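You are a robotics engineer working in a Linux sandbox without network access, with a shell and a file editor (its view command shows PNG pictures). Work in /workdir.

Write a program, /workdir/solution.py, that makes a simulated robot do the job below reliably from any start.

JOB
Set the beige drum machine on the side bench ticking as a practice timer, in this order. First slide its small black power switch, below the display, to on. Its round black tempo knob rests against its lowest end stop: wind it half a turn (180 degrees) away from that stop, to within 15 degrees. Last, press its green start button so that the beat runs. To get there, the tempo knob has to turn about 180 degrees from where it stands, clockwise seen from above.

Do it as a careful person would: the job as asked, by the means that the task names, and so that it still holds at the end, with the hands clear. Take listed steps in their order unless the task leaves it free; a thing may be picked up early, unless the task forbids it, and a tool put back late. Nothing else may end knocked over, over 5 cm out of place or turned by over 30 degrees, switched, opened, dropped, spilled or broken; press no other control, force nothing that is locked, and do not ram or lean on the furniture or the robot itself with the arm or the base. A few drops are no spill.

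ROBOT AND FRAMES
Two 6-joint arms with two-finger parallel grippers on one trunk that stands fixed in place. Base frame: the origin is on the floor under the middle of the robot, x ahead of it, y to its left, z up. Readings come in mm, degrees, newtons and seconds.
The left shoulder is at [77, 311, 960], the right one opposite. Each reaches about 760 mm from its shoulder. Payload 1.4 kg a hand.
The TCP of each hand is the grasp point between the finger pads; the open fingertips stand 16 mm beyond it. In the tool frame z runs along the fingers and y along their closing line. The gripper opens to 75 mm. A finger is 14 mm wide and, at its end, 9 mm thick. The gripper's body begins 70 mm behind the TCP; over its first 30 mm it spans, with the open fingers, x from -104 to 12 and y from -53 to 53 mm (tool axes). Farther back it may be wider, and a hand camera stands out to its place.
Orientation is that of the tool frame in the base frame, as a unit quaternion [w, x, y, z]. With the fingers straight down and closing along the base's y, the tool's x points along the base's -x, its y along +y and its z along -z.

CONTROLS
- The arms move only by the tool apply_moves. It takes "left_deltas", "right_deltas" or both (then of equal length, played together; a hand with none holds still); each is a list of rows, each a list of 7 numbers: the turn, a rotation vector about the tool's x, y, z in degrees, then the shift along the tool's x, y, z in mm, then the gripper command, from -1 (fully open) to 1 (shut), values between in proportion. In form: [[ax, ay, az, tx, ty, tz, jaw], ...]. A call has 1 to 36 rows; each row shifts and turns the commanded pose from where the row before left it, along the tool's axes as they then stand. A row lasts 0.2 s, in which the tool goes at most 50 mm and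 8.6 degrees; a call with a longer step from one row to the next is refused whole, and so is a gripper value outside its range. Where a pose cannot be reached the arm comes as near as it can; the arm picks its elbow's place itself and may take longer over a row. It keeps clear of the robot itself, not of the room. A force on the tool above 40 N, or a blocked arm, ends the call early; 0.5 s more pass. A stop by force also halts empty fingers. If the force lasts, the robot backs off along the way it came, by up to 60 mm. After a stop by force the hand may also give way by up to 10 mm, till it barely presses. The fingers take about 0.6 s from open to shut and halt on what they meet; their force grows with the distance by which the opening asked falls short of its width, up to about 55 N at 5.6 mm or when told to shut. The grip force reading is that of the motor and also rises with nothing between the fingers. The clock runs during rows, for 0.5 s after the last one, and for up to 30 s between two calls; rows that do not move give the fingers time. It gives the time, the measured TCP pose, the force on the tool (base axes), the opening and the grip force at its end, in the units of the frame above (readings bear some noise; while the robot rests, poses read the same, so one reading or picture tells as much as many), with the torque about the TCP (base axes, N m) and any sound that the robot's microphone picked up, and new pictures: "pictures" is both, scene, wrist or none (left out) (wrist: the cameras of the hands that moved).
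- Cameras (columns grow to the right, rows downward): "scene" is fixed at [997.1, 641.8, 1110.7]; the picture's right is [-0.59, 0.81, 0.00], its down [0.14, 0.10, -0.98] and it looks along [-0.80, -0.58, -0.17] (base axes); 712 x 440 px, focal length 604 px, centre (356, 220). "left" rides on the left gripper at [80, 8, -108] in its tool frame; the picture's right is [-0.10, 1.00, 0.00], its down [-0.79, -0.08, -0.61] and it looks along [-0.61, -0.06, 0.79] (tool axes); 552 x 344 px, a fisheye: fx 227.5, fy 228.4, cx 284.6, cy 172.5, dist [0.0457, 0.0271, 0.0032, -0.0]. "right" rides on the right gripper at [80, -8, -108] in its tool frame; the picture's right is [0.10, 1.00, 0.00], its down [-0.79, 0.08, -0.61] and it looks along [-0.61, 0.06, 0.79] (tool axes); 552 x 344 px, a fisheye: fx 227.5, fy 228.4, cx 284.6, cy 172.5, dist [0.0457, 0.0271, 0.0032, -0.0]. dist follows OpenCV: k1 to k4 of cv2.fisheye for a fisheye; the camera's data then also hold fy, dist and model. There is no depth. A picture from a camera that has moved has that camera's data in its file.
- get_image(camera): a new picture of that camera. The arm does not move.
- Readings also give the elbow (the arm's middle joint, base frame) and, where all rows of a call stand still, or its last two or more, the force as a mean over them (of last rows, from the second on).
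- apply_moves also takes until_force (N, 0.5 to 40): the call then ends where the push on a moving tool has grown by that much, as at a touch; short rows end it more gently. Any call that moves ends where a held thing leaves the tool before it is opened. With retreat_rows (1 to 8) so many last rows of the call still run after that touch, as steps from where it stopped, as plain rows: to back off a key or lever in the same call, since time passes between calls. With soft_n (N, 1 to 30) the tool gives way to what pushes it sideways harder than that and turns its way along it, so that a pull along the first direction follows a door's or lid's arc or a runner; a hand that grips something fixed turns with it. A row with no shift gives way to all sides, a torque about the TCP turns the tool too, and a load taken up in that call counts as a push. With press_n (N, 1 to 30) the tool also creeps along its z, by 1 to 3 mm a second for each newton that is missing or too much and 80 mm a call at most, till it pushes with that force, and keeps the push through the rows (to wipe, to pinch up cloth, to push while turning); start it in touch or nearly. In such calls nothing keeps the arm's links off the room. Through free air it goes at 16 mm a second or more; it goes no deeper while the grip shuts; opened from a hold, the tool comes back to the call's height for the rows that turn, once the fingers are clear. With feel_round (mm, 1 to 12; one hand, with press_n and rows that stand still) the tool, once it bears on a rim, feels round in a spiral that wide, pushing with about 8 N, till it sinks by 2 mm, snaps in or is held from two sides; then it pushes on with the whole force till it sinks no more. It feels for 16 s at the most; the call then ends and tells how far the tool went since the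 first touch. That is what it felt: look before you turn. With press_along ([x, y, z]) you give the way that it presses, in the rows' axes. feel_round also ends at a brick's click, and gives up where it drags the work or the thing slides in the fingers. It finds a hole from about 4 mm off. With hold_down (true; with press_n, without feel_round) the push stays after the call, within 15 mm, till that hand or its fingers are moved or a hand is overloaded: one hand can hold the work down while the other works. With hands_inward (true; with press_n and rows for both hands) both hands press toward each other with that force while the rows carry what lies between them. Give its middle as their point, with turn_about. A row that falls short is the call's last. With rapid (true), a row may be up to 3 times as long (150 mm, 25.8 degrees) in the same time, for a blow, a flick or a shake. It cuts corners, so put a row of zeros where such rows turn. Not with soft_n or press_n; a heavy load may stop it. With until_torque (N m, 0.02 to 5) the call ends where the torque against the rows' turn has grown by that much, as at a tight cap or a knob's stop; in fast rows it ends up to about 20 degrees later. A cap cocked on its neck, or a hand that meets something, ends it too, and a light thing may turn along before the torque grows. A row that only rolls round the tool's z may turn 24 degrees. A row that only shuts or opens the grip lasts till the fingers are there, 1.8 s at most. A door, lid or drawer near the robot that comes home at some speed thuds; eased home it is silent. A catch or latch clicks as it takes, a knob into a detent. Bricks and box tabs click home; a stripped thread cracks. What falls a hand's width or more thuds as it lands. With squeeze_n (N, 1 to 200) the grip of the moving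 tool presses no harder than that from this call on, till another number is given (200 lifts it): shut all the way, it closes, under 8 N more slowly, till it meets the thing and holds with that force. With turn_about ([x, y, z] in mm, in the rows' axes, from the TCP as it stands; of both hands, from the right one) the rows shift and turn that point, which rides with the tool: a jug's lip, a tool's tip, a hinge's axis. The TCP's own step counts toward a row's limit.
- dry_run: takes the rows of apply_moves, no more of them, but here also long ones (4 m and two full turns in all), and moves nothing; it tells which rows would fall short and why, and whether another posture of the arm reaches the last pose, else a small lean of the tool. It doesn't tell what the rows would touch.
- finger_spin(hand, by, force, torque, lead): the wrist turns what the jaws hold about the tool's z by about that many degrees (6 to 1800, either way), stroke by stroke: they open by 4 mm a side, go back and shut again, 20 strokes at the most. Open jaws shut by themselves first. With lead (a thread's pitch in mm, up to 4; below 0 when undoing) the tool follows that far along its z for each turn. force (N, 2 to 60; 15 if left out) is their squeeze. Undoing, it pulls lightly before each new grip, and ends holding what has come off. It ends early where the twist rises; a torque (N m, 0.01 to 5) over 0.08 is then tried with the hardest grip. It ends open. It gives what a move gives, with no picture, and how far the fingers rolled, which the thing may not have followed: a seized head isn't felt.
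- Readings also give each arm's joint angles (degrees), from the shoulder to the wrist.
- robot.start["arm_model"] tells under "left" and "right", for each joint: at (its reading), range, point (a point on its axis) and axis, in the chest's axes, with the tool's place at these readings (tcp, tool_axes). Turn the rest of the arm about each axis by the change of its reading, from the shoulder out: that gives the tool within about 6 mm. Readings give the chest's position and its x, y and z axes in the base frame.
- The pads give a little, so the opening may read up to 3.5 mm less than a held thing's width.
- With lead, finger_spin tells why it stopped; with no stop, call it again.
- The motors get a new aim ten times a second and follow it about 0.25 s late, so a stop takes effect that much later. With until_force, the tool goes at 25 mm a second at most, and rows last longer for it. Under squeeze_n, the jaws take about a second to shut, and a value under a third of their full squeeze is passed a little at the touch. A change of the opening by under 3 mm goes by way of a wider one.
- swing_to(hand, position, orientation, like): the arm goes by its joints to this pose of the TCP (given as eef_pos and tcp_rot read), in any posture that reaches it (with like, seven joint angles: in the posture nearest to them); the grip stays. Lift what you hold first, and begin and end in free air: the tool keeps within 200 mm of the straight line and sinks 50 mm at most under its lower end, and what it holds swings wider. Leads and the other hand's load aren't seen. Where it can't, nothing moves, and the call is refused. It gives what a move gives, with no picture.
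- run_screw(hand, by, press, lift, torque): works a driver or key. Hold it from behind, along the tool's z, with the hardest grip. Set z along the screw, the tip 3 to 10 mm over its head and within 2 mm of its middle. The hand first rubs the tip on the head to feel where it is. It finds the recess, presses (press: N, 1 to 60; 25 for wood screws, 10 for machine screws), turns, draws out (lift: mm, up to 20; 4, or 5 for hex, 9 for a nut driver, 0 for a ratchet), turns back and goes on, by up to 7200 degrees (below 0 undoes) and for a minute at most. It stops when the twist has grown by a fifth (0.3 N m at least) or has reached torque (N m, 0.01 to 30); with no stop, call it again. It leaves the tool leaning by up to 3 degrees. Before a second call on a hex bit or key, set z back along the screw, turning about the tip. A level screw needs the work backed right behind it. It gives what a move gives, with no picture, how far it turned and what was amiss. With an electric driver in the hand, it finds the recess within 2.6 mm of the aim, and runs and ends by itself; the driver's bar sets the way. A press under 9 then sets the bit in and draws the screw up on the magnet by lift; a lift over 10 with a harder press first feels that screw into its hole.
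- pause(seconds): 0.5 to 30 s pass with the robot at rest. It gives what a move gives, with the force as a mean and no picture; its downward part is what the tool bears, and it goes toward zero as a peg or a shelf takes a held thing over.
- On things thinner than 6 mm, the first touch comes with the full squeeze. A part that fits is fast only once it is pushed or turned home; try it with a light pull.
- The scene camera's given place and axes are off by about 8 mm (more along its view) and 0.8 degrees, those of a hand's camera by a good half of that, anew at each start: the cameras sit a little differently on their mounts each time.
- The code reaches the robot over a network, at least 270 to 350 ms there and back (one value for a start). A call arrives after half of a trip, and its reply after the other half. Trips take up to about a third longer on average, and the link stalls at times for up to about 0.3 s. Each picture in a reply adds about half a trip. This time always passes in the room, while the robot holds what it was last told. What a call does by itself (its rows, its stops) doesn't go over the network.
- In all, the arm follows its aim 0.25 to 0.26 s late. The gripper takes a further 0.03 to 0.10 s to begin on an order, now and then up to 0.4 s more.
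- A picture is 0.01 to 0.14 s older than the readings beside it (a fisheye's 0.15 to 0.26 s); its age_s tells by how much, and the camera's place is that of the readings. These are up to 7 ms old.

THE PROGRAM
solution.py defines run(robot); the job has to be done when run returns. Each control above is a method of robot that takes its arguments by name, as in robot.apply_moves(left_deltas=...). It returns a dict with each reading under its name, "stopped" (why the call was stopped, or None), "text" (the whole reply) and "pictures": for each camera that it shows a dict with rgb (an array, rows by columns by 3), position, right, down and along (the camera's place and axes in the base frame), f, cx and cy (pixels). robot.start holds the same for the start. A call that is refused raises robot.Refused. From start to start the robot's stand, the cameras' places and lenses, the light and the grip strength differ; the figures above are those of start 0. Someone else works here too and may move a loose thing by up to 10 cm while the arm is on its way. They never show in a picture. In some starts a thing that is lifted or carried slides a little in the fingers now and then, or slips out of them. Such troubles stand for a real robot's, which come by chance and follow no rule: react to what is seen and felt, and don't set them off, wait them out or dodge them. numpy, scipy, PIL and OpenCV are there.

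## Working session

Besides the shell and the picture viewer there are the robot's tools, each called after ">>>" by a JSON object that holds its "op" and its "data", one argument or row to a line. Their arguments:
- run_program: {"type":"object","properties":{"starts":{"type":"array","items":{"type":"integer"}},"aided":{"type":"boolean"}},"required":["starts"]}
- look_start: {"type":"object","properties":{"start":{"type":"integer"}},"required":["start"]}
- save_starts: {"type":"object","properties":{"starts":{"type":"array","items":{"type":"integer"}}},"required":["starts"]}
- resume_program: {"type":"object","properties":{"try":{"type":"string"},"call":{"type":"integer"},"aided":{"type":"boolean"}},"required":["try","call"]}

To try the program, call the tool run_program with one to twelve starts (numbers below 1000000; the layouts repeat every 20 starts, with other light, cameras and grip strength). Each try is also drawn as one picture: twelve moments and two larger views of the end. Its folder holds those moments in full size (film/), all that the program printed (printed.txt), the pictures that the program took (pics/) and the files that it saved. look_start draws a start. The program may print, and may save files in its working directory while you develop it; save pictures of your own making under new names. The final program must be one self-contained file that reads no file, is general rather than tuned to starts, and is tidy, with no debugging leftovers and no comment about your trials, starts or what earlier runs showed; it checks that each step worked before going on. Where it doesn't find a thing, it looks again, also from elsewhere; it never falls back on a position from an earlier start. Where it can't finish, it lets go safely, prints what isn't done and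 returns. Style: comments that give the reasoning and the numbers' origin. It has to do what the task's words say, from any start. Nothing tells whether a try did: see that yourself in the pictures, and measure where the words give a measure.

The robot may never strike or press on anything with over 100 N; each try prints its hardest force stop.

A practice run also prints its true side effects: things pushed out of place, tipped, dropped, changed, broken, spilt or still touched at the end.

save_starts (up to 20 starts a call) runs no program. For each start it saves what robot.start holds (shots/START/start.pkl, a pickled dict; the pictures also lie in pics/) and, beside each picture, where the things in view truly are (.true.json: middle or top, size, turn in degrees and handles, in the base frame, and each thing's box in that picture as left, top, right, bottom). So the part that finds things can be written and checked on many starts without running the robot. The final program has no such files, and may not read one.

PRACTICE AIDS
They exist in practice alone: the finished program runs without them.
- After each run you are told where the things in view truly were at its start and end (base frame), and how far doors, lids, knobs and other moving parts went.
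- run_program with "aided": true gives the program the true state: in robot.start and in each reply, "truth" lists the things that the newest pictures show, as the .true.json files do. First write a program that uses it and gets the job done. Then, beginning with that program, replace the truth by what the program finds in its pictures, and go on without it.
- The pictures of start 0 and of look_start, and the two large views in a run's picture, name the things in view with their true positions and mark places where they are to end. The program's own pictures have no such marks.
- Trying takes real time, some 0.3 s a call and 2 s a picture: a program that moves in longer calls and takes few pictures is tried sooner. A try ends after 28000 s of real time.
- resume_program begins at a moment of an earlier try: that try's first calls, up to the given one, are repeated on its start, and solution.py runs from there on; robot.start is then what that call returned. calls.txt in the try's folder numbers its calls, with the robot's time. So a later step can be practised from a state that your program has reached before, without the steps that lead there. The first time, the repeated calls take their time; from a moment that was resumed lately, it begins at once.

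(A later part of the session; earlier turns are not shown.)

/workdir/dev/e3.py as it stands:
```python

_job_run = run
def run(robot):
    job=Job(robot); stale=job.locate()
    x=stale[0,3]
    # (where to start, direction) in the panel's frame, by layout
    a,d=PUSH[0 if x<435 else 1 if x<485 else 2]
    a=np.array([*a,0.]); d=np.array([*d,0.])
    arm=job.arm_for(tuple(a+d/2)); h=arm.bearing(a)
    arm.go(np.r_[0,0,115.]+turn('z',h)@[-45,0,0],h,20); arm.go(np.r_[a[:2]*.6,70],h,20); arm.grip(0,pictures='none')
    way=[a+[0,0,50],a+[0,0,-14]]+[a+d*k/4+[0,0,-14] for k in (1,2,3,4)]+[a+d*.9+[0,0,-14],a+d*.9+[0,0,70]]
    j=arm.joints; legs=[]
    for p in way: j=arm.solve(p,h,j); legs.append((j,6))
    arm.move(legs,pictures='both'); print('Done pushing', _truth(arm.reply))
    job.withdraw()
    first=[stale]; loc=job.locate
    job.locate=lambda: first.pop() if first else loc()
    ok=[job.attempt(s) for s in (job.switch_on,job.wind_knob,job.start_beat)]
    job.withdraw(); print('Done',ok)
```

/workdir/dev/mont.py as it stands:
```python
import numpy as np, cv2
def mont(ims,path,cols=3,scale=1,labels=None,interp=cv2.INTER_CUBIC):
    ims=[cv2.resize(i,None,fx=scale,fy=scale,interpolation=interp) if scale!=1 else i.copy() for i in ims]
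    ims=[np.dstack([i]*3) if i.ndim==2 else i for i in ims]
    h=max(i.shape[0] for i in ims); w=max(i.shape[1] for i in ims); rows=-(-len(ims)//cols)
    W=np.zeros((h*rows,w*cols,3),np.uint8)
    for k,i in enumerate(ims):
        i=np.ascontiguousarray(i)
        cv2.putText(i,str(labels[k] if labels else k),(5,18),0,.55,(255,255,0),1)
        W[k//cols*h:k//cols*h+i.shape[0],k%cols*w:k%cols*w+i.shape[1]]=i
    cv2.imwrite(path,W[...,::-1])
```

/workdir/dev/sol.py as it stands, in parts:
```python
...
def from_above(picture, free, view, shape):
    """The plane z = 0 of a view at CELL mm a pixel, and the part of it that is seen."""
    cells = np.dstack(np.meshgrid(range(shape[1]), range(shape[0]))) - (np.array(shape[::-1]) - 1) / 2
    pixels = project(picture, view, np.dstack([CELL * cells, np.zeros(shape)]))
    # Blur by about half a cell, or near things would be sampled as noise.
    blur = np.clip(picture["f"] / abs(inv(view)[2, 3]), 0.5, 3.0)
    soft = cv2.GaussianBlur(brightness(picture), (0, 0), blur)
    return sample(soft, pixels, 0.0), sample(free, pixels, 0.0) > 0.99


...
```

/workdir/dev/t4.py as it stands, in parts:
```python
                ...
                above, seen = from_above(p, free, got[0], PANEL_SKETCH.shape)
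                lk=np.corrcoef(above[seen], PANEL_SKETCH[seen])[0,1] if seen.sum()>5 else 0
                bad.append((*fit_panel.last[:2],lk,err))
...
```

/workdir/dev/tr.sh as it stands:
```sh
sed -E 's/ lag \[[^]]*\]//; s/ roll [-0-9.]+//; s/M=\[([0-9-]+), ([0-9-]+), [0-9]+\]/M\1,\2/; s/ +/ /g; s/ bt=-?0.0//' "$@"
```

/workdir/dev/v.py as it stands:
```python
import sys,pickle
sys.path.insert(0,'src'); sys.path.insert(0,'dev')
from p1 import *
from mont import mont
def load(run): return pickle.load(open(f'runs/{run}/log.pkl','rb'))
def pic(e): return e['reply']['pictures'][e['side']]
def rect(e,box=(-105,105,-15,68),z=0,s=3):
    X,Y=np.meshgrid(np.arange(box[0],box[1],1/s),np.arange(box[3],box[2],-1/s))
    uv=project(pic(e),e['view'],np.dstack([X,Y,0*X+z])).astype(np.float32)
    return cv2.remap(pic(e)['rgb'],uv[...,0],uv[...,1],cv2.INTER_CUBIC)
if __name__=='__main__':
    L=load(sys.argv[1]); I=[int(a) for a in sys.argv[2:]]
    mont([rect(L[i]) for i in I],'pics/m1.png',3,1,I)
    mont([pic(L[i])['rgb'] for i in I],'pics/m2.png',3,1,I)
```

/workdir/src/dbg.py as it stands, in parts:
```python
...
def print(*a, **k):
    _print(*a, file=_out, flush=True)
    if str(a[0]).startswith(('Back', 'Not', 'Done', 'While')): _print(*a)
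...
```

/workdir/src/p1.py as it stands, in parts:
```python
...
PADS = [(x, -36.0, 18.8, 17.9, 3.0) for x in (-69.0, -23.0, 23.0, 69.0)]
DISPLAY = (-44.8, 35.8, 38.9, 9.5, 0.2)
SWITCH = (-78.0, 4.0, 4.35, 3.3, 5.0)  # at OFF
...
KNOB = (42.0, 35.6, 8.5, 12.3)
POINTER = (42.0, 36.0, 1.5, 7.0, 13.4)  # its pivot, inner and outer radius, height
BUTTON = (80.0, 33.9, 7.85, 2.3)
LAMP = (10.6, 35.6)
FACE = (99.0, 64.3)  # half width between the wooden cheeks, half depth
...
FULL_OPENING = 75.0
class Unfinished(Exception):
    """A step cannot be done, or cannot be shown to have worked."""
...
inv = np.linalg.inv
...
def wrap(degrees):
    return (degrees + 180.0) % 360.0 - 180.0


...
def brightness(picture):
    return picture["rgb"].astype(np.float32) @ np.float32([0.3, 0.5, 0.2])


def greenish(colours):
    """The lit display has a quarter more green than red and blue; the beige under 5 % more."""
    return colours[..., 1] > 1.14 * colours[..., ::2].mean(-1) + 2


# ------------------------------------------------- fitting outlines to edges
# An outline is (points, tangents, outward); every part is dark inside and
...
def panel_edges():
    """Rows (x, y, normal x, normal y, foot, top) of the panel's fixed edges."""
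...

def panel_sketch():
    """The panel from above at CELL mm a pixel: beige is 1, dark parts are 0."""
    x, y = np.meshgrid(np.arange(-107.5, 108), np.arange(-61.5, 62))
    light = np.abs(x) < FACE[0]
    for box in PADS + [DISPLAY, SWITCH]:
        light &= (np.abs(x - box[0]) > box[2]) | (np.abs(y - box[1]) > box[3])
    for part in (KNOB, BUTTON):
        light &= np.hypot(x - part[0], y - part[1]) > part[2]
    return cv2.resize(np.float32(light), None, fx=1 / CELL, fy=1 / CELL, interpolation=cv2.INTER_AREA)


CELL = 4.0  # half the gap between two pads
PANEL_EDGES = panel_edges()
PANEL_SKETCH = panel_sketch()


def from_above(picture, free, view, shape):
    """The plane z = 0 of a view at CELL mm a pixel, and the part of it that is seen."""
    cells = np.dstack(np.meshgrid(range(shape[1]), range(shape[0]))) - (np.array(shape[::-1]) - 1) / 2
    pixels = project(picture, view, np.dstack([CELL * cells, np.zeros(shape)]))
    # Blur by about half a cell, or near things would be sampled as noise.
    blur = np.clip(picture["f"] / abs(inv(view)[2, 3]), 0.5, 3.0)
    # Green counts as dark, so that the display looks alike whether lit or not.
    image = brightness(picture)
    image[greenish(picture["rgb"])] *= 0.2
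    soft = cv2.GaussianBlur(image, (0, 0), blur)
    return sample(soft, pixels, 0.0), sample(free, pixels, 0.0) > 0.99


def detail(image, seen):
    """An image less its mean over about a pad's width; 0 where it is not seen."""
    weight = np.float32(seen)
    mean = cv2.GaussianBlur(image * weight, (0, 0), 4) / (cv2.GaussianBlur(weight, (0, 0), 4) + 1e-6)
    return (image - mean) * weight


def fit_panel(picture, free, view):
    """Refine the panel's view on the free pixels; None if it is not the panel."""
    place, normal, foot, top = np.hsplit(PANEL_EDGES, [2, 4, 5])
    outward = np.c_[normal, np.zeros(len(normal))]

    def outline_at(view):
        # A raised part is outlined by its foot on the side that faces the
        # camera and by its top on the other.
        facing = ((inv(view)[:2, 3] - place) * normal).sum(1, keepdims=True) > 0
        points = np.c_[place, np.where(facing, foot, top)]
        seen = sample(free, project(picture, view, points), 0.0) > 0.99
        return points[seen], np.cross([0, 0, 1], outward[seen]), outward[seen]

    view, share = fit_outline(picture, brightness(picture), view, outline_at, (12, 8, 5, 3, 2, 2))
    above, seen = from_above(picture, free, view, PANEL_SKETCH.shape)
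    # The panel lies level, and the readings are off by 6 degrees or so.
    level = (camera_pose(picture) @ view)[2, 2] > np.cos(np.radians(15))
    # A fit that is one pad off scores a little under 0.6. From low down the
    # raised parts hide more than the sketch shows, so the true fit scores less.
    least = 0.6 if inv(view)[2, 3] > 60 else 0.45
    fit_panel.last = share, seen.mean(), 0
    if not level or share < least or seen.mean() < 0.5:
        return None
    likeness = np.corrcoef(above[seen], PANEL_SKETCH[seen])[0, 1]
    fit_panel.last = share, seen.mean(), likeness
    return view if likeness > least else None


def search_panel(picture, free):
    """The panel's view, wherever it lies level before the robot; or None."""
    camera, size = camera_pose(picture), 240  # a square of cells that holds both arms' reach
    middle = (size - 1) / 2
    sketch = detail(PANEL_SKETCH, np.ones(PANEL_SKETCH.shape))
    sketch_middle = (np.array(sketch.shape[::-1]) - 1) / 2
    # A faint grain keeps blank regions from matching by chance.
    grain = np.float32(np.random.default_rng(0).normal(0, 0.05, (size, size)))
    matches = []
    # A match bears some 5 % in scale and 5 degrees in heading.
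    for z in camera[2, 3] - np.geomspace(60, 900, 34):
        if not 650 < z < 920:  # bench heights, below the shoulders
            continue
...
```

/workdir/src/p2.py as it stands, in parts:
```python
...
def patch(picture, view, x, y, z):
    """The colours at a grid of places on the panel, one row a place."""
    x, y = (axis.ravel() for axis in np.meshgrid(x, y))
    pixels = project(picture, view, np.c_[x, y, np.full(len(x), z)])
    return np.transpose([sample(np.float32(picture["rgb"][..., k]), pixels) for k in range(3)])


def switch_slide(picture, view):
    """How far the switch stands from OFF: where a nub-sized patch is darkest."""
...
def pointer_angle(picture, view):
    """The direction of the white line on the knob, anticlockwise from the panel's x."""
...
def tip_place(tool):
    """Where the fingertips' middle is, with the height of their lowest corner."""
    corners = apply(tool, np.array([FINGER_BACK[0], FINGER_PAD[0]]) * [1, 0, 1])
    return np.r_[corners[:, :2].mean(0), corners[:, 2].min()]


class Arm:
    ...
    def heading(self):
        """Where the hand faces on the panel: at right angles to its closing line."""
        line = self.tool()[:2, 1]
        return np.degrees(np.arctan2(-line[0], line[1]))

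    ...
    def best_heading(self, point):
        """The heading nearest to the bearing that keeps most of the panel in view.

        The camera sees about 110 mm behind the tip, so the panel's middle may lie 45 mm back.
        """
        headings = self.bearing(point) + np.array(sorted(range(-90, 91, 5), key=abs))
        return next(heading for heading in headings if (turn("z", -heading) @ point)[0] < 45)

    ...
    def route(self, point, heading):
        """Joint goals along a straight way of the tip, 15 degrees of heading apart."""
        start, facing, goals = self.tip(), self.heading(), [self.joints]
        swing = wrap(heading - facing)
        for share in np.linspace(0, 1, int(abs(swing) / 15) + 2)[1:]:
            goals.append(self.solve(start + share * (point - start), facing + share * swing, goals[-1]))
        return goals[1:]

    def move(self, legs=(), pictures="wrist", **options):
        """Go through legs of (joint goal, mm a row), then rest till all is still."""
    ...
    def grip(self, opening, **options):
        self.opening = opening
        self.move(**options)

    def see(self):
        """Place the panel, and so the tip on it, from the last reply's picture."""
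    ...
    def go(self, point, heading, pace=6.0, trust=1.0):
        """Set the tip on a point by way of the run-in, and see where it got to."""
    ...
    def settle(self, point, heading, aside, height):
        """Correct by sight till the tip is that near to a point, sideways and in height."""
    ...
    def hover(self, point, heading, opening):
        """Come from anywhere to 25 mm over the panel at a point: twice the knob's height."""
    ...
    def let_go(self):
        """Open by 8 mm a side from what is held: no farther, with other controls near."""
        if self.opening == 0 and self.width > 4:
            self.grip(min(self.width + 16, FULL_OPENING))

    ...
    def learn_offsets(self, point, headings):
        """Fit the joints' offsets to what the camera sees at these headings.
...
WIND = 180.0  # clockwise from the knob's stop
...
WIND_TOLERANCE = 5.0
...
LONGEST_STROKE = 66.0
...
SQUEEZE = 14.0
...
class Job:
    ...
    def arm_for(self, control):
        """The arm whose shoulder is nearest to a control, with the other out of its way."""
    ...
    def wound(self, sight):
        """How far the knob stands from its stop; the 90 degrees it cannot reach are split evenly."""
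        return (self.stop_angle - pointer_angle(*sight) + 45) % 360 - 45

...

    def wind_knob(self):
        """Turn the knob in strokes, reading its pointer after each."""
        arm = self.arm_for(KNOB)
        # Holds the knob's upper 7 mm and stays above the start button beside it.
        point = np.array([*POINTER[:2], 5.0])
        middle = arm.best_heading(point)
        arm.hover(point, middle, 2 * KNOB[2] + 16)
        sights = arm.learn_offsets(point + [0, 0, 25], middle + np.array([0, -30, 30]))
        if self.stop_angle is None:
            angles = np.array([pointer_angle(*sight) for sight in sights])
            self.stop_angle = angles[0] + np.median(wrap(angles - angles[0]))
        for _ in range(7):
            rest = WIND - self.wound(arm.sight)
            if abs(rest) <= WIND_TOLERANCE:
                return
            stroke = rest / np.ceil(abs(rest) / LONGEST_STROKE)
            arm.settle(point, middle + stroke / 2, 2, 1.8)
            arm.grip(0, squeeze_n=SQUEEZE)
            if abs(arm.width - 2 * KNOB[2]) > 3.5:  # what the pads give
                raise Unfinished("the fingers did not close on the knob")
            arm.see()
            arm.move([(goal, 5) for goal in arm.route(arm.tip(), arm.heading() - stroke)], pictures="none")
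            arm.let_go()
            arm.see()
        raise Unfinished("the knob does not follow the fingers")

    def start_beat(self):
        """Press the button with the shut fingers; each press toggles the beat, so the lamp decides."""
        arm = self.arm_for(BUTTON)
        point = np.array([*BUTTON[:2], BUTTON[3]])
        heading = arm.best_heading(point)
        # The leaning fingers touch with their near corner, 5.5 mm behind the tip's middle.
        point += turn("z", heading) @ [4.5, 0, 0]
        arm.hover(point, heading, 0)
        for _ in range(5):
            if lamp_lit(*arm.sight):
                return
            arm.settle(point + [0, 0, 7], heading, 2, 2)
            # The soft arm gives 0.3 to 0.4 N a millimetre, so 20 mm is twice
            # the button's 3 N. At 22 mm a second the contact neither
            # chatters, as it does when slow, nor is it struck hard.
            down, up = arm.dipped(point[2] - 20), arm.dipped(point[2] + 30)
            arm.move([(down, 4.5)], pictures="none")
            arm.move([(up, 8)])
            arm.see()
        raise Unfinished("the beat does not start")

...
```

View /workdir/pics/m1.png

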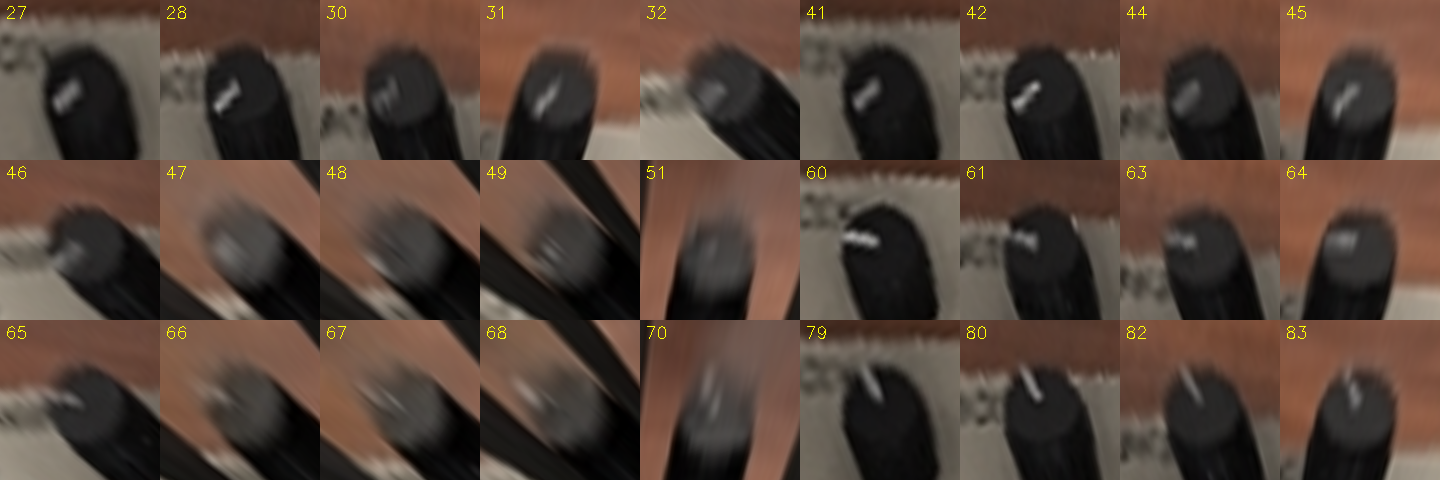

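```bash
cd /workdir && cat > dev/t5.py <<'E'
import sys,pickle,glob
exec(open('src/p1.py').read()); exec(open('src/p2.py').read())
np.set_printoptions(precision=1, suppress=True, linewidth=220)
S=[]
for f in glob.glob('runs/01[1789]_*/log.pkl'):
    for e in pickle.load(open(f,'rb')):
        if 'view' not in e: continue
        t={x['name']:x for x in e['reply']['truth']}
        tip=tip_place(e['tool'])
        if 'tempo knob' in t and np.hypot(tip[0]-42,tip[1]-36)<50 and e['reply'][e['side']+'_gripper_width']>25:
            S.append((e['reply']['pictures'][e['side']],e['view'],t['tempo knob']['now'],tip[2],inv(e['view'])[2,3]))
z=np.array([s[3] for s in S]); cz=np.array([s[4] for s in S]); th=np.array([s[2] for s in S]); print(len(S))
for h in (12.4,12.7,13.0,13.4):
    POINTER=(42,36,1.5,7,h); r=[]
    for p,v,k,*_ in S:
        try: r.append(wrap(225-pointer_angle(p,v)-k))
        except Unfinished: r.append(np.nan)
    r=np.array(r); o=[]
    for name,m in (('low',(z<15)&(cz>70)),('25',(z>15)&(z<40)&(cz>85)),('55',(z>40)&(z<70)),('115',z>90),('skim',(cz<85)&(z<40))):
        o.append('%s n%d nan%d  0:%.1f 180:%.1f rms %.1f max %.1f'%(name,m.sum(),np.isnan(r[m]).sum(),np.nanmean(r[m&(th<5)]),np.nanmean(r[m&(th>165)]),np.sqrt(np.nanmean(r[m]**2)),np.nanmax(abs(r[m]))))
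    print(h,*o,sep='\n   ')
E
python dev/t5.py 2>&1 | grep -v Warn | grep -v "o.append"
```

```text
196
12.4
   low n82 nan0  0:9.5 180:-5.5 rms 8.7 max 17.0
   25 n34 nan0  0:6.6 180:nan rms 7.9 max 13.0
   55 n32 nan0  0:8.5 180:-9.2 rms 10.0 max 17.4
   115 n15 nan0  0:8.0 180:-8.5 rms 8.4 max 13.0
   skim n33 nan11  0:21.7 180:nan rms 21.1 max 32.0
12.7
   low n82 nan0  0:5.9 180:-3.0 rms 5.9 max 11.2
   25 n34 nan0  0:3.9 180:nan rms 5.1 max 9.0
   55 n32 nan0  0:5.0 180:-5.7 rms 6.3 max 11.4
   115 n15 nan0  0:5.0 180:-5.5 rms 5.5 max 10.0
   skim n33 nan7  0:11.6 180:nan rms 12.2 max 22.0
13.0
   low n82 nan0  0:2.4 180:-0.7 rms 3.3 max 7.2
   25 n34 nan0  0:1.2 180:nan rms 2.4 max 5.0
   55 n32 nan0  0:1.5 180:-2.3 rms 2.9 max 6.4
   115 n15 nan0  0:1.9 180:-1.5 rms 2.9 max 7.0
   skim n33 nan7  0:3.7 180:nan rms 5.4 max 12.0
13.4
   low n82 nan0  0:-2.5 180:2.4 rms 2.1 max 5.0
   25 n34 nan0  0:-2.3 180:nan rms 2.5 max 5.0
   55 n32 nan0  0:-3.1 180:2.3 rms 2.9 max 5.0
   115 n15 nan0  0:-1.9 180:2.5 rms 2.8 max 5.0
   skim n33 nan8  0:-5.5 180:nan rms 5.6 max 12.0
```

```bash
cd /workdir && sed -i 's/POINTER = (42.0, 36.0, 1.5, 7.0, 13.4)/POINTER = (42.0, 36.0, 1.5, 7.0, 13.2)/' src/p1.py && python - <<'E'
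s=open('src/p2.py').read()
a=s.index('    def wind_knob(self):'); b=s.index('    def start_beat(self):')
s=s[:a]+'''    def wind_knob(self):
        """Turn the knob in strokes, reading its pointer after each."""
        arm = self.arm_for(KNOB)
        # Holds the knob's upper 7 mm and stays above the start button beside it.
        point = np.array([*POINTER[:2], 5.0])
        above = point + [0, 0, 45]  # from lower down, the thin pointer fades into the knob's sheen
        middle = arm.best_heading(point)
        arm.hover(point, middle, 2 * KNOB[2] + 16)
        sights = arm.learn_offsets(above, middle + np.array([0, -30, 30]))
        if self.stop_angle is None:
            angles = np.array([pointer_angle(*sight) for sight in sights])
            self.stop_angle = angles[0] + np.median(wrap(angles - angles[0]))
        for _ in range(7):
            rest = WIND - self.wound(arm.sight)
            if abs(rest) <= WIND_TOLERANCE:
                return
            stroke = rest / np.ceil(abs(rest) / LONGEST_STROKE)
            arm.settle(point + [0, 0, 18], middle + stroke / 2, 4, 4)
            arm.settle(point, middle + stroke / 2, 2, 1.8)
            arm.grip(0, squeeze_n=SQUEEZE)
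            if abs(arm.width - 2 * KNOB[2]) > 3.5:  # what the pads give
                raise Unfinished("the fingers did not close on the knob")
            arm.see()
            arm.move([(goal, 5) for goal in arm.route(arm.tip(), arm.heading() - stroke)], pictures="none")
            arm.let_go()
            arm.go(above, middle)
        raise Unfinished("the knob does not follow the fingers")

'''+s[b:]
s=s.replace("self.grip(min(self.width + 16, FULL_OPENING))","self.grip(min(self.width + 16, FULL_OPENING), pictures=\"none\")")
open('src/p2.py','w').write(s)
E
(cat src/p1.py src/p2.py dev/e3.py; echo "PUSH=[((135,30),(-110,-50)),((-135,-20),(125,30)),((0,-90),(0,110))]"; cat src/dbg.py) > solution.py
```

```text
(no output)
```

>>> {"op": "run_program", "data": {
  "starts": [16,17,15],
  "aided": true
}}

```text
start 16: the program ran to its end; ended at 229 s after 59 calls; force stops 0; side effects: drums was pushed out of place; picture: runs/020_start16/film.png
truly, at the start (base frame, mm): drum machine power switch middle [414.0, 78.0, 788.0], slid to 0.0 (shut 0.0, open 11.0); tempo knob middle [446.0, -42.0, 792.0], turned to 0.0 degrees (shut 0.0, open 270.0); start button middle [444.0, -80.0, 786.0], slid to -0.0 (shut 0.0, open 2.0); clap pad middle [374.0, -69.0, 787.0], slid to -0.0 (shut 0.0, open 2.0); hat pad middle [374.0, -23.0, 787.0], slid to -0.0 (shut 0.0, open 2.0); kick pad middle [374.0, 69.0, 787.0], slid to -0.0 (shut 0.0, open 2.0); snare pad middle [374.0, 23.0, 787.0], slid to -0.0 (shut 0.0, open 2.0); drum machine middle [410.0, 0.0, 770.0], turned -90.0 degrees; orange usb stick middle [562.0, 140.0, 757.0], turned -90.0 degrees; yellow jack plug middle [597.0, 220.0, 759.0], turned -129.0 degrees
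truly, at the end (base frame, mm): drum machine power switch middle [389.0, 148.0, 788.0], slid to 11.0 (shut 0.0, open 11.0); tempo knob middle [418.0, 37.0, 792.0], turned to 177.4 degrees (shut 0.0, open 270.0); start button middle [414.0, 0.0, 786.0], slid to -0.0 (shut 0.0, open 2.0); kick pad middle [350.0, 151.0, 787.0], slid to -0.0 (shut 0.0, open 2.0); snare pad middle [348.0, 105.0, 787.0], slid to -0.0 (shut 0.0, open 2.0); hat pad middle [346.0, 59.0, 787.0], slid to -0.0 (shut 0.0, open 2.0); drum machine middle [383.0, 81.0, 770.0], turned -92.0 degrees; clap pad middle [345.0, 13.0, 787.0], slid to -0.0 (shut 0.0, open 2.0); yellow jack plug middle [597.0, 280.0, 759.0], turned 126.0 degrees; blue jack plug middle [597.0, 370.0, 759.0], turned -129.0 degrees; yellow jack plug middle [597.0, 220.0, 759.0], turned -129.0 degrees; orange usb stick middle [562.0, 140.0, 757.0], turned -90.0 degrees; headphone plug middle [610.0, -367.0, 759.0], turned 90.0 degrees; blue jack plug middle [597.0, 430.0, 759.0], turned 126.0 degrees; field recorder middle [660.0, -230.0, 768.0], turned -79.0 degrees
truly, parts that move: drum machine power switch slides from 0 (shut) to 11 (open) mm: 0 at the start, 0 to 11 on the way, 11 at the end; tempo knob turns from 0 (shut) to 270 (open) degrees: 0 at the start, 0 to 177.4 on the way, 177.4 at the end; start button slides from 0 (shut) to 2 (open) mm: -0 at the start, -0 to 1.5 on the way, -0 at the end; clap pad slides from 0 (shut) to 2 (open) mm: -0 at the start, -0 to -0 on the way, -0 at the end; hat pad slides from 0 (shut) to 2 (open) mm: -0 at the start, -0 to -0 on the way, -0 at the end; kick pad slides from 0 (shut) to 2 (open) mm: -0 at the start, -0 to -0 on the way, -0 at the end; snare pad slides from 0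 (shut) to 2 (open) mm: -0 at the start, -0 to -0 on the way, -0 at the end; recorder power switch slides from 0 (shut) to 11 (open) mm: 0 at the start, 0 to 0 on the way, 0 at the end
Done pushing sw=0.0 kn=0.0 bt=-0.0 M=[381, 81, 770] -92
Done [True, True, True]

start 17: the program ran to its end; ended at 245 s after 62 calls; force stops 0; side effects: drums was pushed out of place; picture: runs/020_start17/film.png
truly, at the start (base frame, mm): drum machine power switch middle [464.0, 78.0, 788.0], slid to 0.0 (shut 0.0, open 11.0); tempo knob middle [496.0, -42.0, 792.0], turned to 0.0 degrees (shut 0.0, open 270.0); start button middle [494.0, -80.0, 786.0], slid to -0.0 (shut 0.0, open 2.0); clap pad middle [424.0, -69.0, 787.0], slid to -0.0 (shut 0.0, open 2.0); hat pad middle [424.0, -23.0, 787.0], slid to -0.0 (shut 0.0, open 2.0); snare pad middle [424.0, 23.0, 787.0], slid to -0.0 (shut 0.0, open 2.0); kick pad middle [424.0, 69.0, 787.0], slid to -0.0 (shut 0.0, open 2.0); drum machine middle [460.0, 0.0, 770.0], turned -90.0 degrees
truly, at the end (base frame, mm): drum machine power switch middle [435.0, 149.0, 788.0], slid to 11.0 (shut 0.0, open 11.0); tempo knob middle [467.0, 40.0, 792.0], turned to 176.0 degrees (shut 0.0, open 270.0); start button middle [466.0, 2.0, 786.0], slid to -0.0 (shut 0.0, open 2.0); kick pad middle [395.0, 151.0, 787.0], slid to -0.0 (shut 0.0, open 2.0); snare pad middle [395.0, 105.0, 787.0], slid to -0.0 (shut 0.0, open 2.0); hat pad middle [395.0, 59.0, 787.0], slid to -0.0 (shut 0.0, open 2.0); drum machine middle [431.0, 82.0, 770.0], turned -90.0 degrees; clap pad middle [396.0, 13.0, 787.0], slid to -0.0 (shut 0.0, open 2.0); recorder power switch middle [659.0, -234.0, 786.0], slid to 0.0 (shut 0.0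, open 11.0); yellow jack plug middle [647.0, 280.0, 759.0], turned 126.0 degrees; orange usb stick middle [612.0, 140.0, 757.0], turned -90.0 degrees; blue jack plug middle [647.0, 370.0, 759.0], turned -129.0 degrees; yellow jack plug middle [647.0, 220.0, 759.0], turned -129.0 degrees; headphone plug middle [660.0, -367.0, 759.0], turned 90.0 degrees; blue jack plug middle [647.0, 430.0, 759.0], turned 126.0 degrees; record button middle [681.0, -210.0, 784.0], slid to -0.0 (shut 0.0, open 2.0)
truly, parts that move: drum machine power switch slides from 0 (shut) to 11 (open) mm: 0 at the start, 0 to 11 on the way, 11 at the end; tempo knob turns from 0 (shut) to 270 (open) degrees: 0 at the start, 0 to 176 on the way, 176 at the end; start button slides from 0 (shut) to 2 (open) mm: -0 at the start, -0 to 1.5 on the way, -0 at the end; clap pad slides from 0 (shut) to 2 (open) mm: -0 at the start, -0 to -0 on the way, -0 at the end; hat pad slides from 0 (shut) to 2 (open) mm: -0 at the start, -0 to -0 on the way, -0 at the end; snare pad slides from 0 (shut) to 2 (open) mm: -0 at the start, -0 to -0 on the way, -0 at the end; kick pad slides from 0 (shut) to 2 (open) mm: -0 at the start, -0 to -0 on the way, -0 at the end; recorder power switch slides from 0 (shut) to 11 (open) mm: 0 at the start, 0 to 0 on the way, 0 at the end
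Done pushing sw=0.0 kn=0.0 bt=-0.0 M=[429, 81, 770] -91
Done [True, True, True]

start 15: the program ran to its end; ended at 279 s after 72 calls; force stops 0; side effects: drums was pushed out of place; picture: runs/020_start15/film.png
truly, at the start (base frame, mm): drum machine power switch middle [514.0, 78.0, 788.0], slid to 0.0 (shut 0.0, open 11.0); tempo knob middle [546.0, -42.0, 792.0], turned to 0.0 degrees (shut 0.0, open 270.0); start button middle [544.0, -80.0, 786.0], slid to -0.0 (shut 0.0, open 2.0); clap pad middle [474.0, -69.0, 787.0], slid to -0.0 (shut 0.0, open 2.0); hat pad middle [474.0, -23.0, 787.0], slid to -0.0 (shut 0.0, open 2.0); kick pad middle [474.0, 69.0, 787.0], slid to -0.0 (shut 0.0, open 2.0); snare pad middle [474.0, 23.0, 787.0], slid to -0.0 (shut 0.0, open 2.0); drum machine middle [510.0, 0.0, 770.0], turned -90.0 degrees
truly, at the end (base frame, mm): drum machine power switch middle [588.0, 77.0, 788.0], slid to 11.0 (shut 0.0, open 11.0); tempo knob middle [640.0, -24.0, 792.0], turned to 178.7 degrees (shut 0.0, open 270.0); start button middle [645.0, -62.0, 786.0], slid to -0.0 (shut 0.0, open 2.0); kick pad middle [548.0, 71.0, 787.0], slid to -0.0 (shut 0.0, open 2.0); clap pad middle [574.0, -64.0, 787.0], slid to -0.0 (shut 0.0, open 2.0); snare pad middle [557.0, 26.0, 787.0], slid to -0.0 (shut 0.0, open 2.0); hat pad middle [566.0, -19.0, 787.0], slid to -0.0 (shut 0.0, open 2.0)
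truly, parts that move: drum machine power switch slides from 0 (shut) to 11 (open) mm: 0 at the start, 0 to 11 on the way, 11 at the end; tempo knob turns from 0 (shut) to 270 (open) degrees: 0 at the start, 0 to 178.7 on the way, 178.7 at the end; start button slides from 0 (shut) to 2 (open) mm: -0 at the start, -0 to 1.5 on the way, -0 at the end; clap pad slides from 0 (shut) to 2 (open) mm: -0 at the start, -0 to -0 on the way, -0 at the end; hat pad slides from 0 (shut) to 2 (open) mm: -0 at the start, -0 to -0 on the way, -0 at the end; kick pad slides from 0 (shut) to 2 (open) mm: -0 at the start, -0 to -0 on the way, -0 at the end; snare pad slides from 0 (shut) to 2 (open) mm: -0 at the start, -0 to -0 on the way, -0 at the end; record button slides from 0 (shut) to 2 (open) mm: -0 at the start, -0 to -0 on the way, -0 at the end
Done pushing sw=0.0 kn=0.0 bt=-0.0 M=[593, 13, 770] -79
Done [True, True, True]
```

```bash
cd /workdir && cat > dev/t6.py <<'E'
import sys,pickle,glob
exec(open('src/p1.py').read()); exec(open('src/p2.py').read())
np.set_printoptions(precision=2, suppress=True, linewidth=220)
for f in sorted(glob.glob(sys.argv[1]+'/log.pkl')):
    A=[];B=[]
    for e in pickle.load(open(f,'rb')):
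        if 'view' not in e: continue
        tip=tip_place(e['tool']); p=e['reply']['pictures'][e['side']]; v=e['view']
        if np.hypot(tip[0]-80,tip[1]-36)<14 and 12<tip[2]<35:
            span = np.arange(-4, 4.1, 0.25)
            c = patch(p, v, LAMP[0] + span, LAMP[1] + span, 0.5); r,g,_=(c/np.median(c,0)).T
            A.append(((r-g).max(),r.min()))
        if np.hypot(tip[0]+66,tip[1]-5)<10 and 18<tip[2]<35 and e['reply'][e['side']+'_gripper_width']>40:
            x, y, hx, hy, h = DISPLAY; span = np.linspace(-0.8, 0.8, 20)
            B.append((switch_slide(p,v),greenish(patch(p,v,x+hx*span,y+hy*span,h)).mean()))
    A=np.array(A).reshape(-1,2); lit=A[:,0]>.12
    rg=lambda a: '-' if not len(a) else '%.2f..%.2f'%(a.min(),a.max())
    print(f[5:-8],'lit',rg(A[lit,0]),rg(A[lit,1]),'| dark',rg(A[~lit,0]),rg(A[~lit,1]),'| sw',np.array(B).ravel())
E
python dev/t6.py 'runs/0[12][056789]_*'
```

```text
010_start0 lit - - | dark - - | sw []
010_start1 lit - - | dark - - | sw []
010_start3 lit - - | dark - - | sw []
010_start4 lit - - | dark - - | sw []
015_start3 lit 0.25..0.32 0.86..0.91 | dark 0.01..0.02 0.39..0.53 | sw [-0.5   0.   10.75  0.83]
015_start6 lit 0.29..0.36 0.88..0.93 | dark 0.02..0.03 0.37..0.51 | sw [ 0.    0.   11.    0.88]
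016_start6 lit 0.32..0.37 0.88..0.93 | dark 0.01..0.03 0.35..0.47 | sw [ 0.    0.    0.    0.   10.5   0.84]
016_start9 lit 0.26..0.29 0.88..0.92 | dark 0.00..0.01 0.53..0.62 | sw [ 0.25  0.   11.    0.88]
017_start10 lit 0.23..0.23 0.93..0.93 | dark 0.01..0.01 0.59..0.59 | sw [ 0.    0.   -0.25  0.   11.    0.88]
017_start11 lit 0.12..0.12 0.95..0.95 | dark 0.01..0.01 0.44..0.44 | sw [ 0.    0.   10.75  0.85]
017_start12 lit 0.27..0.27 0.93..0.93 | dark 0.01..0.01 0.30..0.30 | sw [ 0.    0.   11.    0.95]
017_start9 lit 0.27..0.27 0.89..0.89 | dark 0.01..0.01 0.61..0.61 | sw [ 0.    0.   11.    0.87]
018_start13 lit - - | dark 0.04..0.04 0.25..0.25 | sw [ 0.5   0.   10.75  0.8 ]
018_start14 lit - - | dark - - | sw [ 0.    0.   10.75  0.84]
018_start15 lit 0.24..0.24 0.91..0.91 | dark 0.03..0.03 0.30..0.30 | sw [ 0.  0. 11.  1.]
019_start13 lit 0.34..0.34 0.92..0.92 | dark 0.05..0.05 0.19..0.19 | sw [-0.25  0.   10.75  0.8 ]
019_start14 lit 0.20..0.20 0.96..0.96 | dark 0.02..0.02 0.28..0.28 | sw [ 0.    0.   10.75  0.83]
019_start15 lit 0.20..0.20 0.90..0.90 | dark 0.02..0.02 0.43..0.43 | sw [ 0.25  0.   11.    0.99]
020_start15 lit - - | dark 0.02..0.03 0.29..0.41 | sw [ 0.25  0.   11.    0.99]
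020_start16 lit 0.20..0.20 0.93..0.93 | dark 0.03..0.04 0.48..0.51 | sw [ 0.    0.   11.5   0.84]
020_start17 lit 0.34..0.34 0.95..0.95 | dark 0.02..0.03 0.41..0.41 | sw [-0.25  0.   10.75  0.84]
```

```bash
cd /workdir && for s in 16 15; do bash dev/tr.sh runs/020_start$s/trace.txt | sed -n '/offsets/,$p' | cut -c1-150 | sed -E 's/F \[[^]]*\] //'; done
```

```text
offsets [ 0. 1. 3.2 2. -1.4 3.2] [np.int64(226), np.int64(227), np.int64(226)]
28 l t112 tip [ 42.3 36.5 22.2] hd 108.3 lean 9.8 w 34.0 sw=11.0 kn=0.0 M381,81 -92 0.99/0.85 sl12.8 D1 p-1 L0
29 l t116 tip [ 42. 36.1 4.9] hd 108.4 lean 9.8 w 34.0 sw=11.0 kn=0.0 M381,81 -92 0.97/0.82 sl13.2 D1 p-1 L0
30 l t119 tip [ 41.2 38.4 4.8] hd 108.5 lean 10.3 w 17.6 sw=11.0 kn=0.1 M381,81 -93 0.98/0.84 sl13.0 D1 p-1 L0
33 l t131 tip [ 42.4 34. 50.7] hd 77.4 lean 9.7 w 33.8 sw=11.0 kn=59.8 M382,81 -92 0.97/0.88 sl11.8 D1 p61 L0
34 l t136 tip [ 43. 37.5 23.1] hd 107.9 lean 10.5 w 33.8 sw=11.0 kn=59.8 M382,81 -92 0.99/0.85 sl12.5 D1 p60 L0
35 l t139 tip [ 41.2 37. 4.4] hd 107.9 lean 10.2 w 33.8 sw=11.0 kn=59.8 M382,81 -92 0.97/0.82 sl13.2 D1 p61 L0
36 l t142 tip [ 41.2 38.6 4.3] hd 107.9 lean 10.4 w 17.8 sw=11.0 kn=59.8 M382,81 -92 0.97/0.84 sl13.0 D1 p60 L0
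39 l t154 tip [ 41.5 32.6 50.4] hd 77.6 lean 9.7 w 33.6 sw=11.0 kn=118.7 M382,81 -92 0.98/0.88 sl11.5 D1 p120 L0
40 l t159 tip [ 43.6 37.3 23.4] hd 107.5 lean 10.3 w 33.6 sw=11.0 kn=118.7 M382,81 -92 0.98/0.85 sl12.5 D1 p119 L0
41 l t162 tip [ 42.4 36.2 3.9] hd 107.7 lean 10.0 w 33.6 sw=11.0 kn=118.7 M382,81 -92 0.98/0.82 sl13.0 D1 p119 L0
42 l t165 tip [ 41.3 38.3 3.1] hd 108.0 lean 10.4 w 17.6 sw=11.0 kn=118.8 M383,80 -92 0.97/0.83 sl13.2 D1 p119 L0
45 l t177 tip [ 42.5 35.1 52.8] hd 77.6 lean 10.2 w 33.6 sw=11.0 kn=177.4 M383,81 -92 0.96/0.88 sl11.2 D1 p178 L0
48 r t189 tip [123.2 -17.6 92.6] hd 134.9 lean 7.7 w 75.0 sw=11.0 kn=177.4 M383,81 -92 0.94/0.83 sl-3.0 D1 ? ?
49 r t196 tip [ 76.6 37.4 55.9] hd 135.3 lean 9.9 w 75.0 sw=11.0 kn=177.4 M383,81 -92 0.95/0.83 sl12.0 D0 p178 L0
51 r t202 tip [ 78.5 37.9 24.8] hd 134.9 lean 9.9 w 0.1 sw=11.0 kn=177.4 M383,81 -92 0.93/0.83 sl12.8 D1 p176 L0
52 r t206 tip [ 76.2 38.9 9.7] hd 134.8 lean 10.0 w 0.1 sw=11.0 kn=177.4 M383,81 -92 0.88/0.81 sl13.2 D1 p177 L0
 TEXT 53 heard: click
54 r t212 tip [ 73.3 42.9 16.8] hd 135.0 lean 11.2 w 0.1 sw=11.0 kn=177.4 M383,81 -92 0.90/0.81 sl13.2 D1 p173 L0
55 r t216 tip [ 77.7 36.6 9.8] hd 135.0 lean 9.9 w 0.1 sw=11.0 kn=177.4 M383,81 -92 0.88/0.82 sl13.0 D1 p180 L0
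 TEXT 56 heard: click
57 r t222 tip [ 73.2 41.7 19.2] hd 135.3 lean 11.2 w 0.1 sw=11.0 kn=177.4 M383,81 -92 0.90/0.82 sl13.0 D1 p176 L1
Done [True, True, True]
offsets [ 0. -0.3 -0.2 0.3 0.8 2.3] [np.int64(227), np.int64(228), np.int64(222)]
34 r t142 tip [ 45.4 37.5 23.3] hd 130.3 lean 44.4 w 33.4 sw=10.9 kn=0.0 M594,12 -79 0.66/0.64 sl14.0 D1 ? L0
35 r t146 tip [ 42.1 36.6 4.6] hd 130.5 lean 44.0 w 33.4 sw=10.9 kn=0.0 M594,12 -79 0.59/0.55 sl14.0 D1 ? L0
36 r t149 tip [ 41.3 36.8 1.9] hd 130.6 lean 43.7 w 17.4 sw=10.9 kn=0.0 M594,12 -79 0.59/0.61 sl14.0 D1 ? L0
39 r t161 tip [ 38.7 34. 51. ] hd 102.0 lean 41.3 w 33.3 sw=11.0 kn=56.0 M594,11 -79 0.96/0.76 sl12.5 D1 p59 L0
40 r t166 tip [ 42.6 37.1 22.5] hd 131.1 lean 44.8 w 33.3 sw=11.0 kn=56.0 M594,11 -79 0.66/0.64 sl13.8 D1 p59 L0
41 r t169 tip [ 42.6 36.2 4.4] hd 130.8 lean 44.2 w 33.3 sw=11.0 kn=56.0 M594,11 -79 0.60/0.55 sl14.0 D1 ? L0
42 r t172 tip [ 41.1 36.9 6.6] hd 131.3 lean 44.5 w 17.5 sw=11.0 kn=55.9 M595,11 -79 0.61/0.58 sl14.0 D1 ? L0
45 r t184 tip [ 42.1 33.8 50.6] hd 101.7 lean 41.7 w 33.3 sw=11.0 kn=106.9 M595,11 -79 0.96/0.76 sl12.5 D1 p106 L0
46 r t188 tip [ 42.4 38.1 23.3] hd 119.4 lean 41.8 w 33.3 sw=11.0 kn=106.9 M595,11 -79 0.78/0.67 sl13.2 D1 p110 L0
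47 r t192 tip [ 43.3 36.1 4. ] hd 119.4 lean 41.1 w 33.3 sw=11.0 kn=106.9 M595,11 -79 0.64/0.59 sl13.2 D1 p111 L0
48 r t195 tip [ 41.9 36.8 4.2] hd 119.7 lean 41.1 w 17.8 sw=11.0 kn=107.0 M596,10 -79 0.68/0.62 sl12.8 D1 p108 L0
51 r t206 tip [ 39.6 35.7 50. ] hd 101.7 lean 42.1 w 33.5 sw=11.0 kn=142.1 M596,10 -79 0.95/0.76 sl12.8 D1 p141 L0
52 r t210 tip [ 43.8 33.5 22. ] hd 119.8 lean 41.6 w 33.5 sw=11.0 kn=142.1 M596,10 -79 0.77/0.66 sl13.8 D1 p138 L0
53 r t214 tip [ 43.4 37.2 4.6] hd 119.9 lean 41.7 w 33.5 sw=11.0 kn=142.1 M596,10 -79 0.63/0.58 sl13.0 D1 p141 L0
54 r t216 tip [ 41.3 37.9 3.7] hd 120.3 lean 42.0 w 17.4 sw=11.0 kn=142.2 M597,10 -79 0.64/0.62 sl13.0 D1 ? L0
57 r t227 tip [ 40.3 35.7 51.7] hd 101.8 lean 42.1 w 33.5 sw=11.0 kn=178.7 M597,10 -79 0.94/0.76 sl12.5 D1 p177 L0
58 r t231 tip [ 78.5 38.6 54.7] hd 101.2 lean 40.8 w 33.5 sw=11.0 kn=178.7 M597,10 -79 0.88/0.76 sl13.5 D1 p176 L0
60 r t238 tip [ 79.4 36.6 24.2] hd 101.1 lean 39.2 w 0.3 sw=11.0 kn=178.7 M597,10 -79 0.86/0.71 sl13.0 D1 p174 L0
61 r t241 tip [ 79.3 38.1 9.1] hd 101.0 lean 39.2 w 0.3 sw=11.0 kn=178.7 M597,10 -79 0.77/0.66 sl13.2 D1 p181 L0
 TEXT 62 heard: click
 TEXT 63 heard: click
63 r t247 tip [ 78.7 40.9 12.2] hd 101.3 lean 39.9 w 0.3 sw=11.0 kn=178.7 M597,10 -79 0.79/0.67 sl12.8 D1 p167 L0
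64 r t251 tip [ 79.2 39.4 11.1] hd 101.2 lean 39.3 w 0.3 sw=11.0 kn=178.7 M597,10 -79 0.80/0.68 sl12.8 D1 p174 L0
 TEXT 65 heard: click, click, click
66 r t257 tip [ 79.1 40.4 11. ] hd 101.3 lean 39.4 w 0.3 sw=11.0 kn=178.7 M597,10 -79 0.79/0.67 sl13.2 D1 p176 L0
67 r t261 tip [ 79. 40.9 12.7] hd 101.2 lean 39.7 w 0.3 sw=11.0 kn=178.7 M597,10 -79 0.78/0.68 sl13.0 D1 p175 L0
68 r t265 tip [ 79.5 38.5 10.7] hd 101.2 lean 39.1 w 0.3 sw=11.0 kn=178.7 M597,10 -79 0.79/0.67 sl13.0 D1 p186 L0
 TEXT 69 heard: click, click
70 r t271 tip [ 80. 39. 11.] hd 101.2 lean 39.0 w 0.3 sw=11.0 kn=178.7 M597,10 -79 0.78/0.67 sl13.2 D1 p178 L1
Done [True, True, True]
```

```bash
cd /workdir && python - <<'E'
import sys,glob
sys.argv=['']
exec(open('dev/v.py').read().split("if __name__")[0])
ims=[];lab=[]
for run in ('017_start11','017_start10','017_start9','017_start12','020_start16','020_start15'):
    L=load(run); I=[i for i,e in enumerate(L) if 'view' in e]
    for i in (I[-3],I[-1]):
        ims.append(rect(L[i],(-88,22,22,50),0.5,5)); lab.append(run[4:]+' %d'%i)
mont(ims,'pics/m1.png',2,1,lab)
E
```

```text
(no output)
```

View /workdir/pics/m1.png

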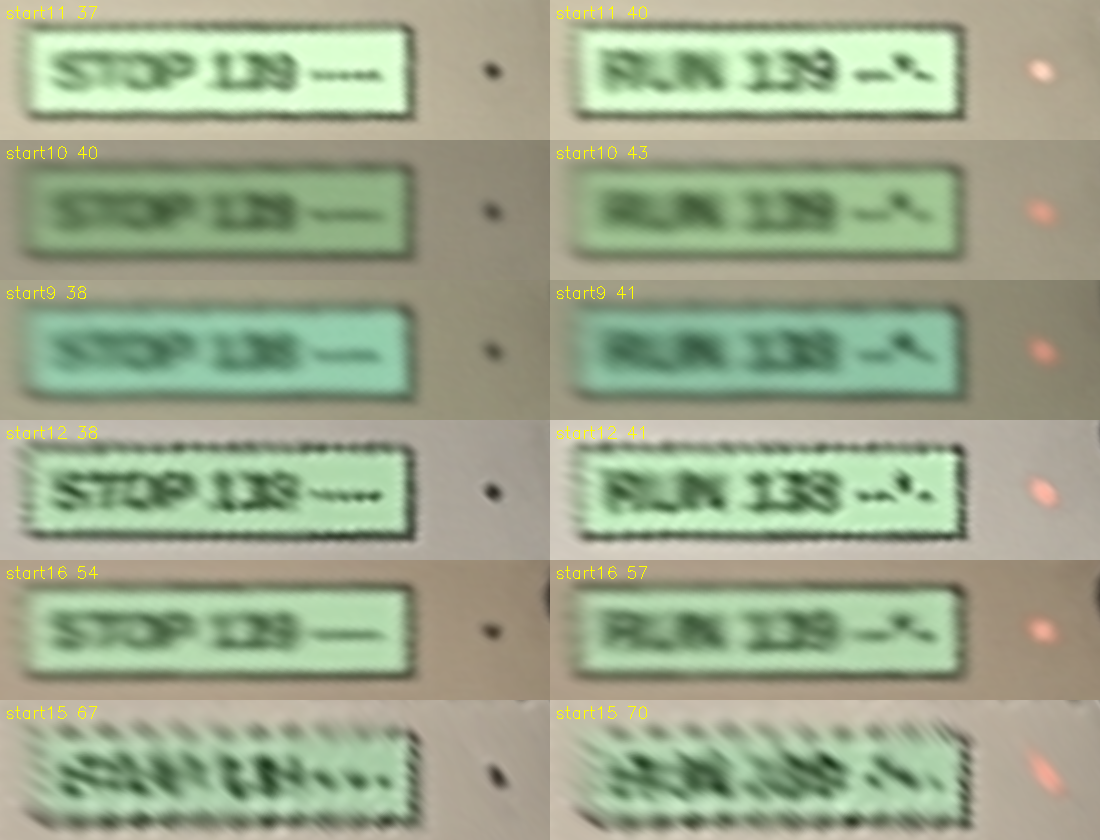

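```bash
cd /workdir && cp src/p1.py dev/p1_green.py && python - <<'E'
s=open('src/p1.py').read()
a=s.index('def greenish'); b=s.index('# ------------------------------------------------- fitting outlines')
s=s[:a]+s[b:]
a=s.index('def panel_sketch'); b=s.index('def from_above')
s=s[:a]+'''def panel_sketch():
    """The panel from above at CELL mm a pixel (beige 1, dark 0), and the cells that never change."""
    x, y = np.meshgrid(np.arange(-107.5, 108), np.arange(-61.5, 62))

    def outside(box):
        return (np.abs(x - box[0]) > box[2]) | (np.abs(y - box[1]) > box[3])

    light = np.abs(x) < FACE[0]
    for box in PADS:
        light &= outside(box)
    for part in (KNOB, BUTTON):
        light &= np.hypot(x - part[0], y - part[1]) > part[2]
    light, steady = (cv2.resize(np.float32(image), None, fx=1 / CELL, fy=1 / CELL, interpolation=cv2.INTER_AREA)
                     for image in (light, outside(DISPLAY) & outside(SWITCH)))
    return light, steady > 0.99


CELL = 4.0  # half the gap between two pads
PANEL_EDGES = panel_edges()
PANEL_SKETCH, STEADY = panel_sketch()


'''+s[b:]
s=s.replace('''    # Green counts as dark, so that the display looks alike whether lit or not.
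    image = brightness(picture)
    image[greenish(picture["rgb"])] *= 0.2
    soft = cv2.GaussianBlur(image, (0, 0), blur)
''','''    soft = cv2.GaussianBlur(brightness(picture), (0, 0), blur)
''')
s=s.replace("likeness = np.corrcoef(above[seen], PANEL_SKETCH[seen])[0, 1]","likeness = np.corrcoef(above[seen & STEADY], PANEL_SKETCH[seen & STEADY])[0, 1]")
s=s.replace("sketch = detail(PANEL_SKETCH, np.ones(PANEL_SKETCH.shape))","sketch = detail(PANEL_SKETCH, STEADY)")
open('src/p1.py','w').write(s)
E
sed -i 's/lk=np.corrcoef(above\[seen\], PANEL_SKETCH\[seen\])/lk=np.corrcoef(above[seen\&STEADY], PANEL_SKETCH[seen\&STEADY])/' dev/t4.py
cat dev/t1.py; cat dev/t2.py; timeout 550 python dev/t4.py 017_start9 017_start11 018_start14 020_start16 2>&1 | grep -v -i warn
```

```text
import sys,pickle,time,json
sys.path.insert(0,'src')
from p1 import *
np.set_printoptions(precision=0,suppress=True,linewidth=200)
def tcp(r,h):
    q=r[h+'_tcp_rot']; return pose(Rotation.from_quat([*q[1:],q[0]]).as_matrix(),r[h+'_eef_pos'])
def do(name,r,F):
    for c,p in r['pictures'].items():
        t=time.time(); free=free_pixels(p)
        if c!='scene':
            if c not in F: F[c]=fit_fingers([p],inv(camera_pose(p))@tcp(r,c))
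            free=free_pixels(p,F[c],r[c+'_gripper_width'])
        v=search_panel(p,free)
        B=None if v is None else camera_pose(p)@v
        print(name,c[0],'k %d ncc %.2f'%search_panel.last,'%.2f %.2f %.2f'%fit_panel.last,'NONE' if v is None else np.r_[B[:3,3],rotvec(B[:3,:3]@turn('z',90))],flush=True)
if sys.argv[1]=='s':
    for s in range(20): do(s,pickle.load(open(f'shots/{s}/start.pkl','rb')),{})
else:
    for run in ['003_start1','004_start6','004_start7','004_start8']:
        F={}
        for i,r in enumerate(pickle.load(open(f'runs/{run}/log.pkl','rb'))):
            if i and (run[2]=='3' or i in (3,4,9,60,61,65)): do(run[-1]+'.'+str(i),r,F)
import sys; sys.path.insert(0,'dev')
from v import *
for r in sys.argv[1:]:
    L=load(r); o=[]
    for i,e in enumerate(L):
        if 'view' in e and i>7 and (i<24 or i%4==0):
            p=pic(e); v=search_panel(p,free_pixels(p,e['fingers'],e['reply'][e['side']+'_gripper_width']))
            o.append('%d:%s'%(i,'NONE' if v is None else 'k%d/%.1f'%(search_panel.last[0],np.linalg.norm((inv(v)@e['view'])[:3,3]))))
    print(r,*o,flush=True)
107 692
good min [0.81 0.62 0.68]
[[ 0.6   0.75  0.58 45.97]
 [ 0.65  0.69  0.57 46.26]
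 [ 0.61  0.9   0.56 45.88]
 [ 0.61  0.9   0.56 45.88]
 [ 0.6   0.9   0.56 45.87]
 [ 0.56  0.47  0.59 45.92]
 [ 0.58  1.    0.56 46.33]
 [ 0.59  0.91  0.56 45.95]
 [ 0.61  0.79  0.56 46.14]
 [ 0.58  1.    0.55 46.08]
 [ 0.57  1.    0.55 46.52]
 [ 0.59  0.91  0.55 46.3 ]
 [ 0.58  0.99  0.55 46.19]
 [ 0.58  0.99  0.55 46.19]
 [ 0.55  1.    0.54 46.37]]
```

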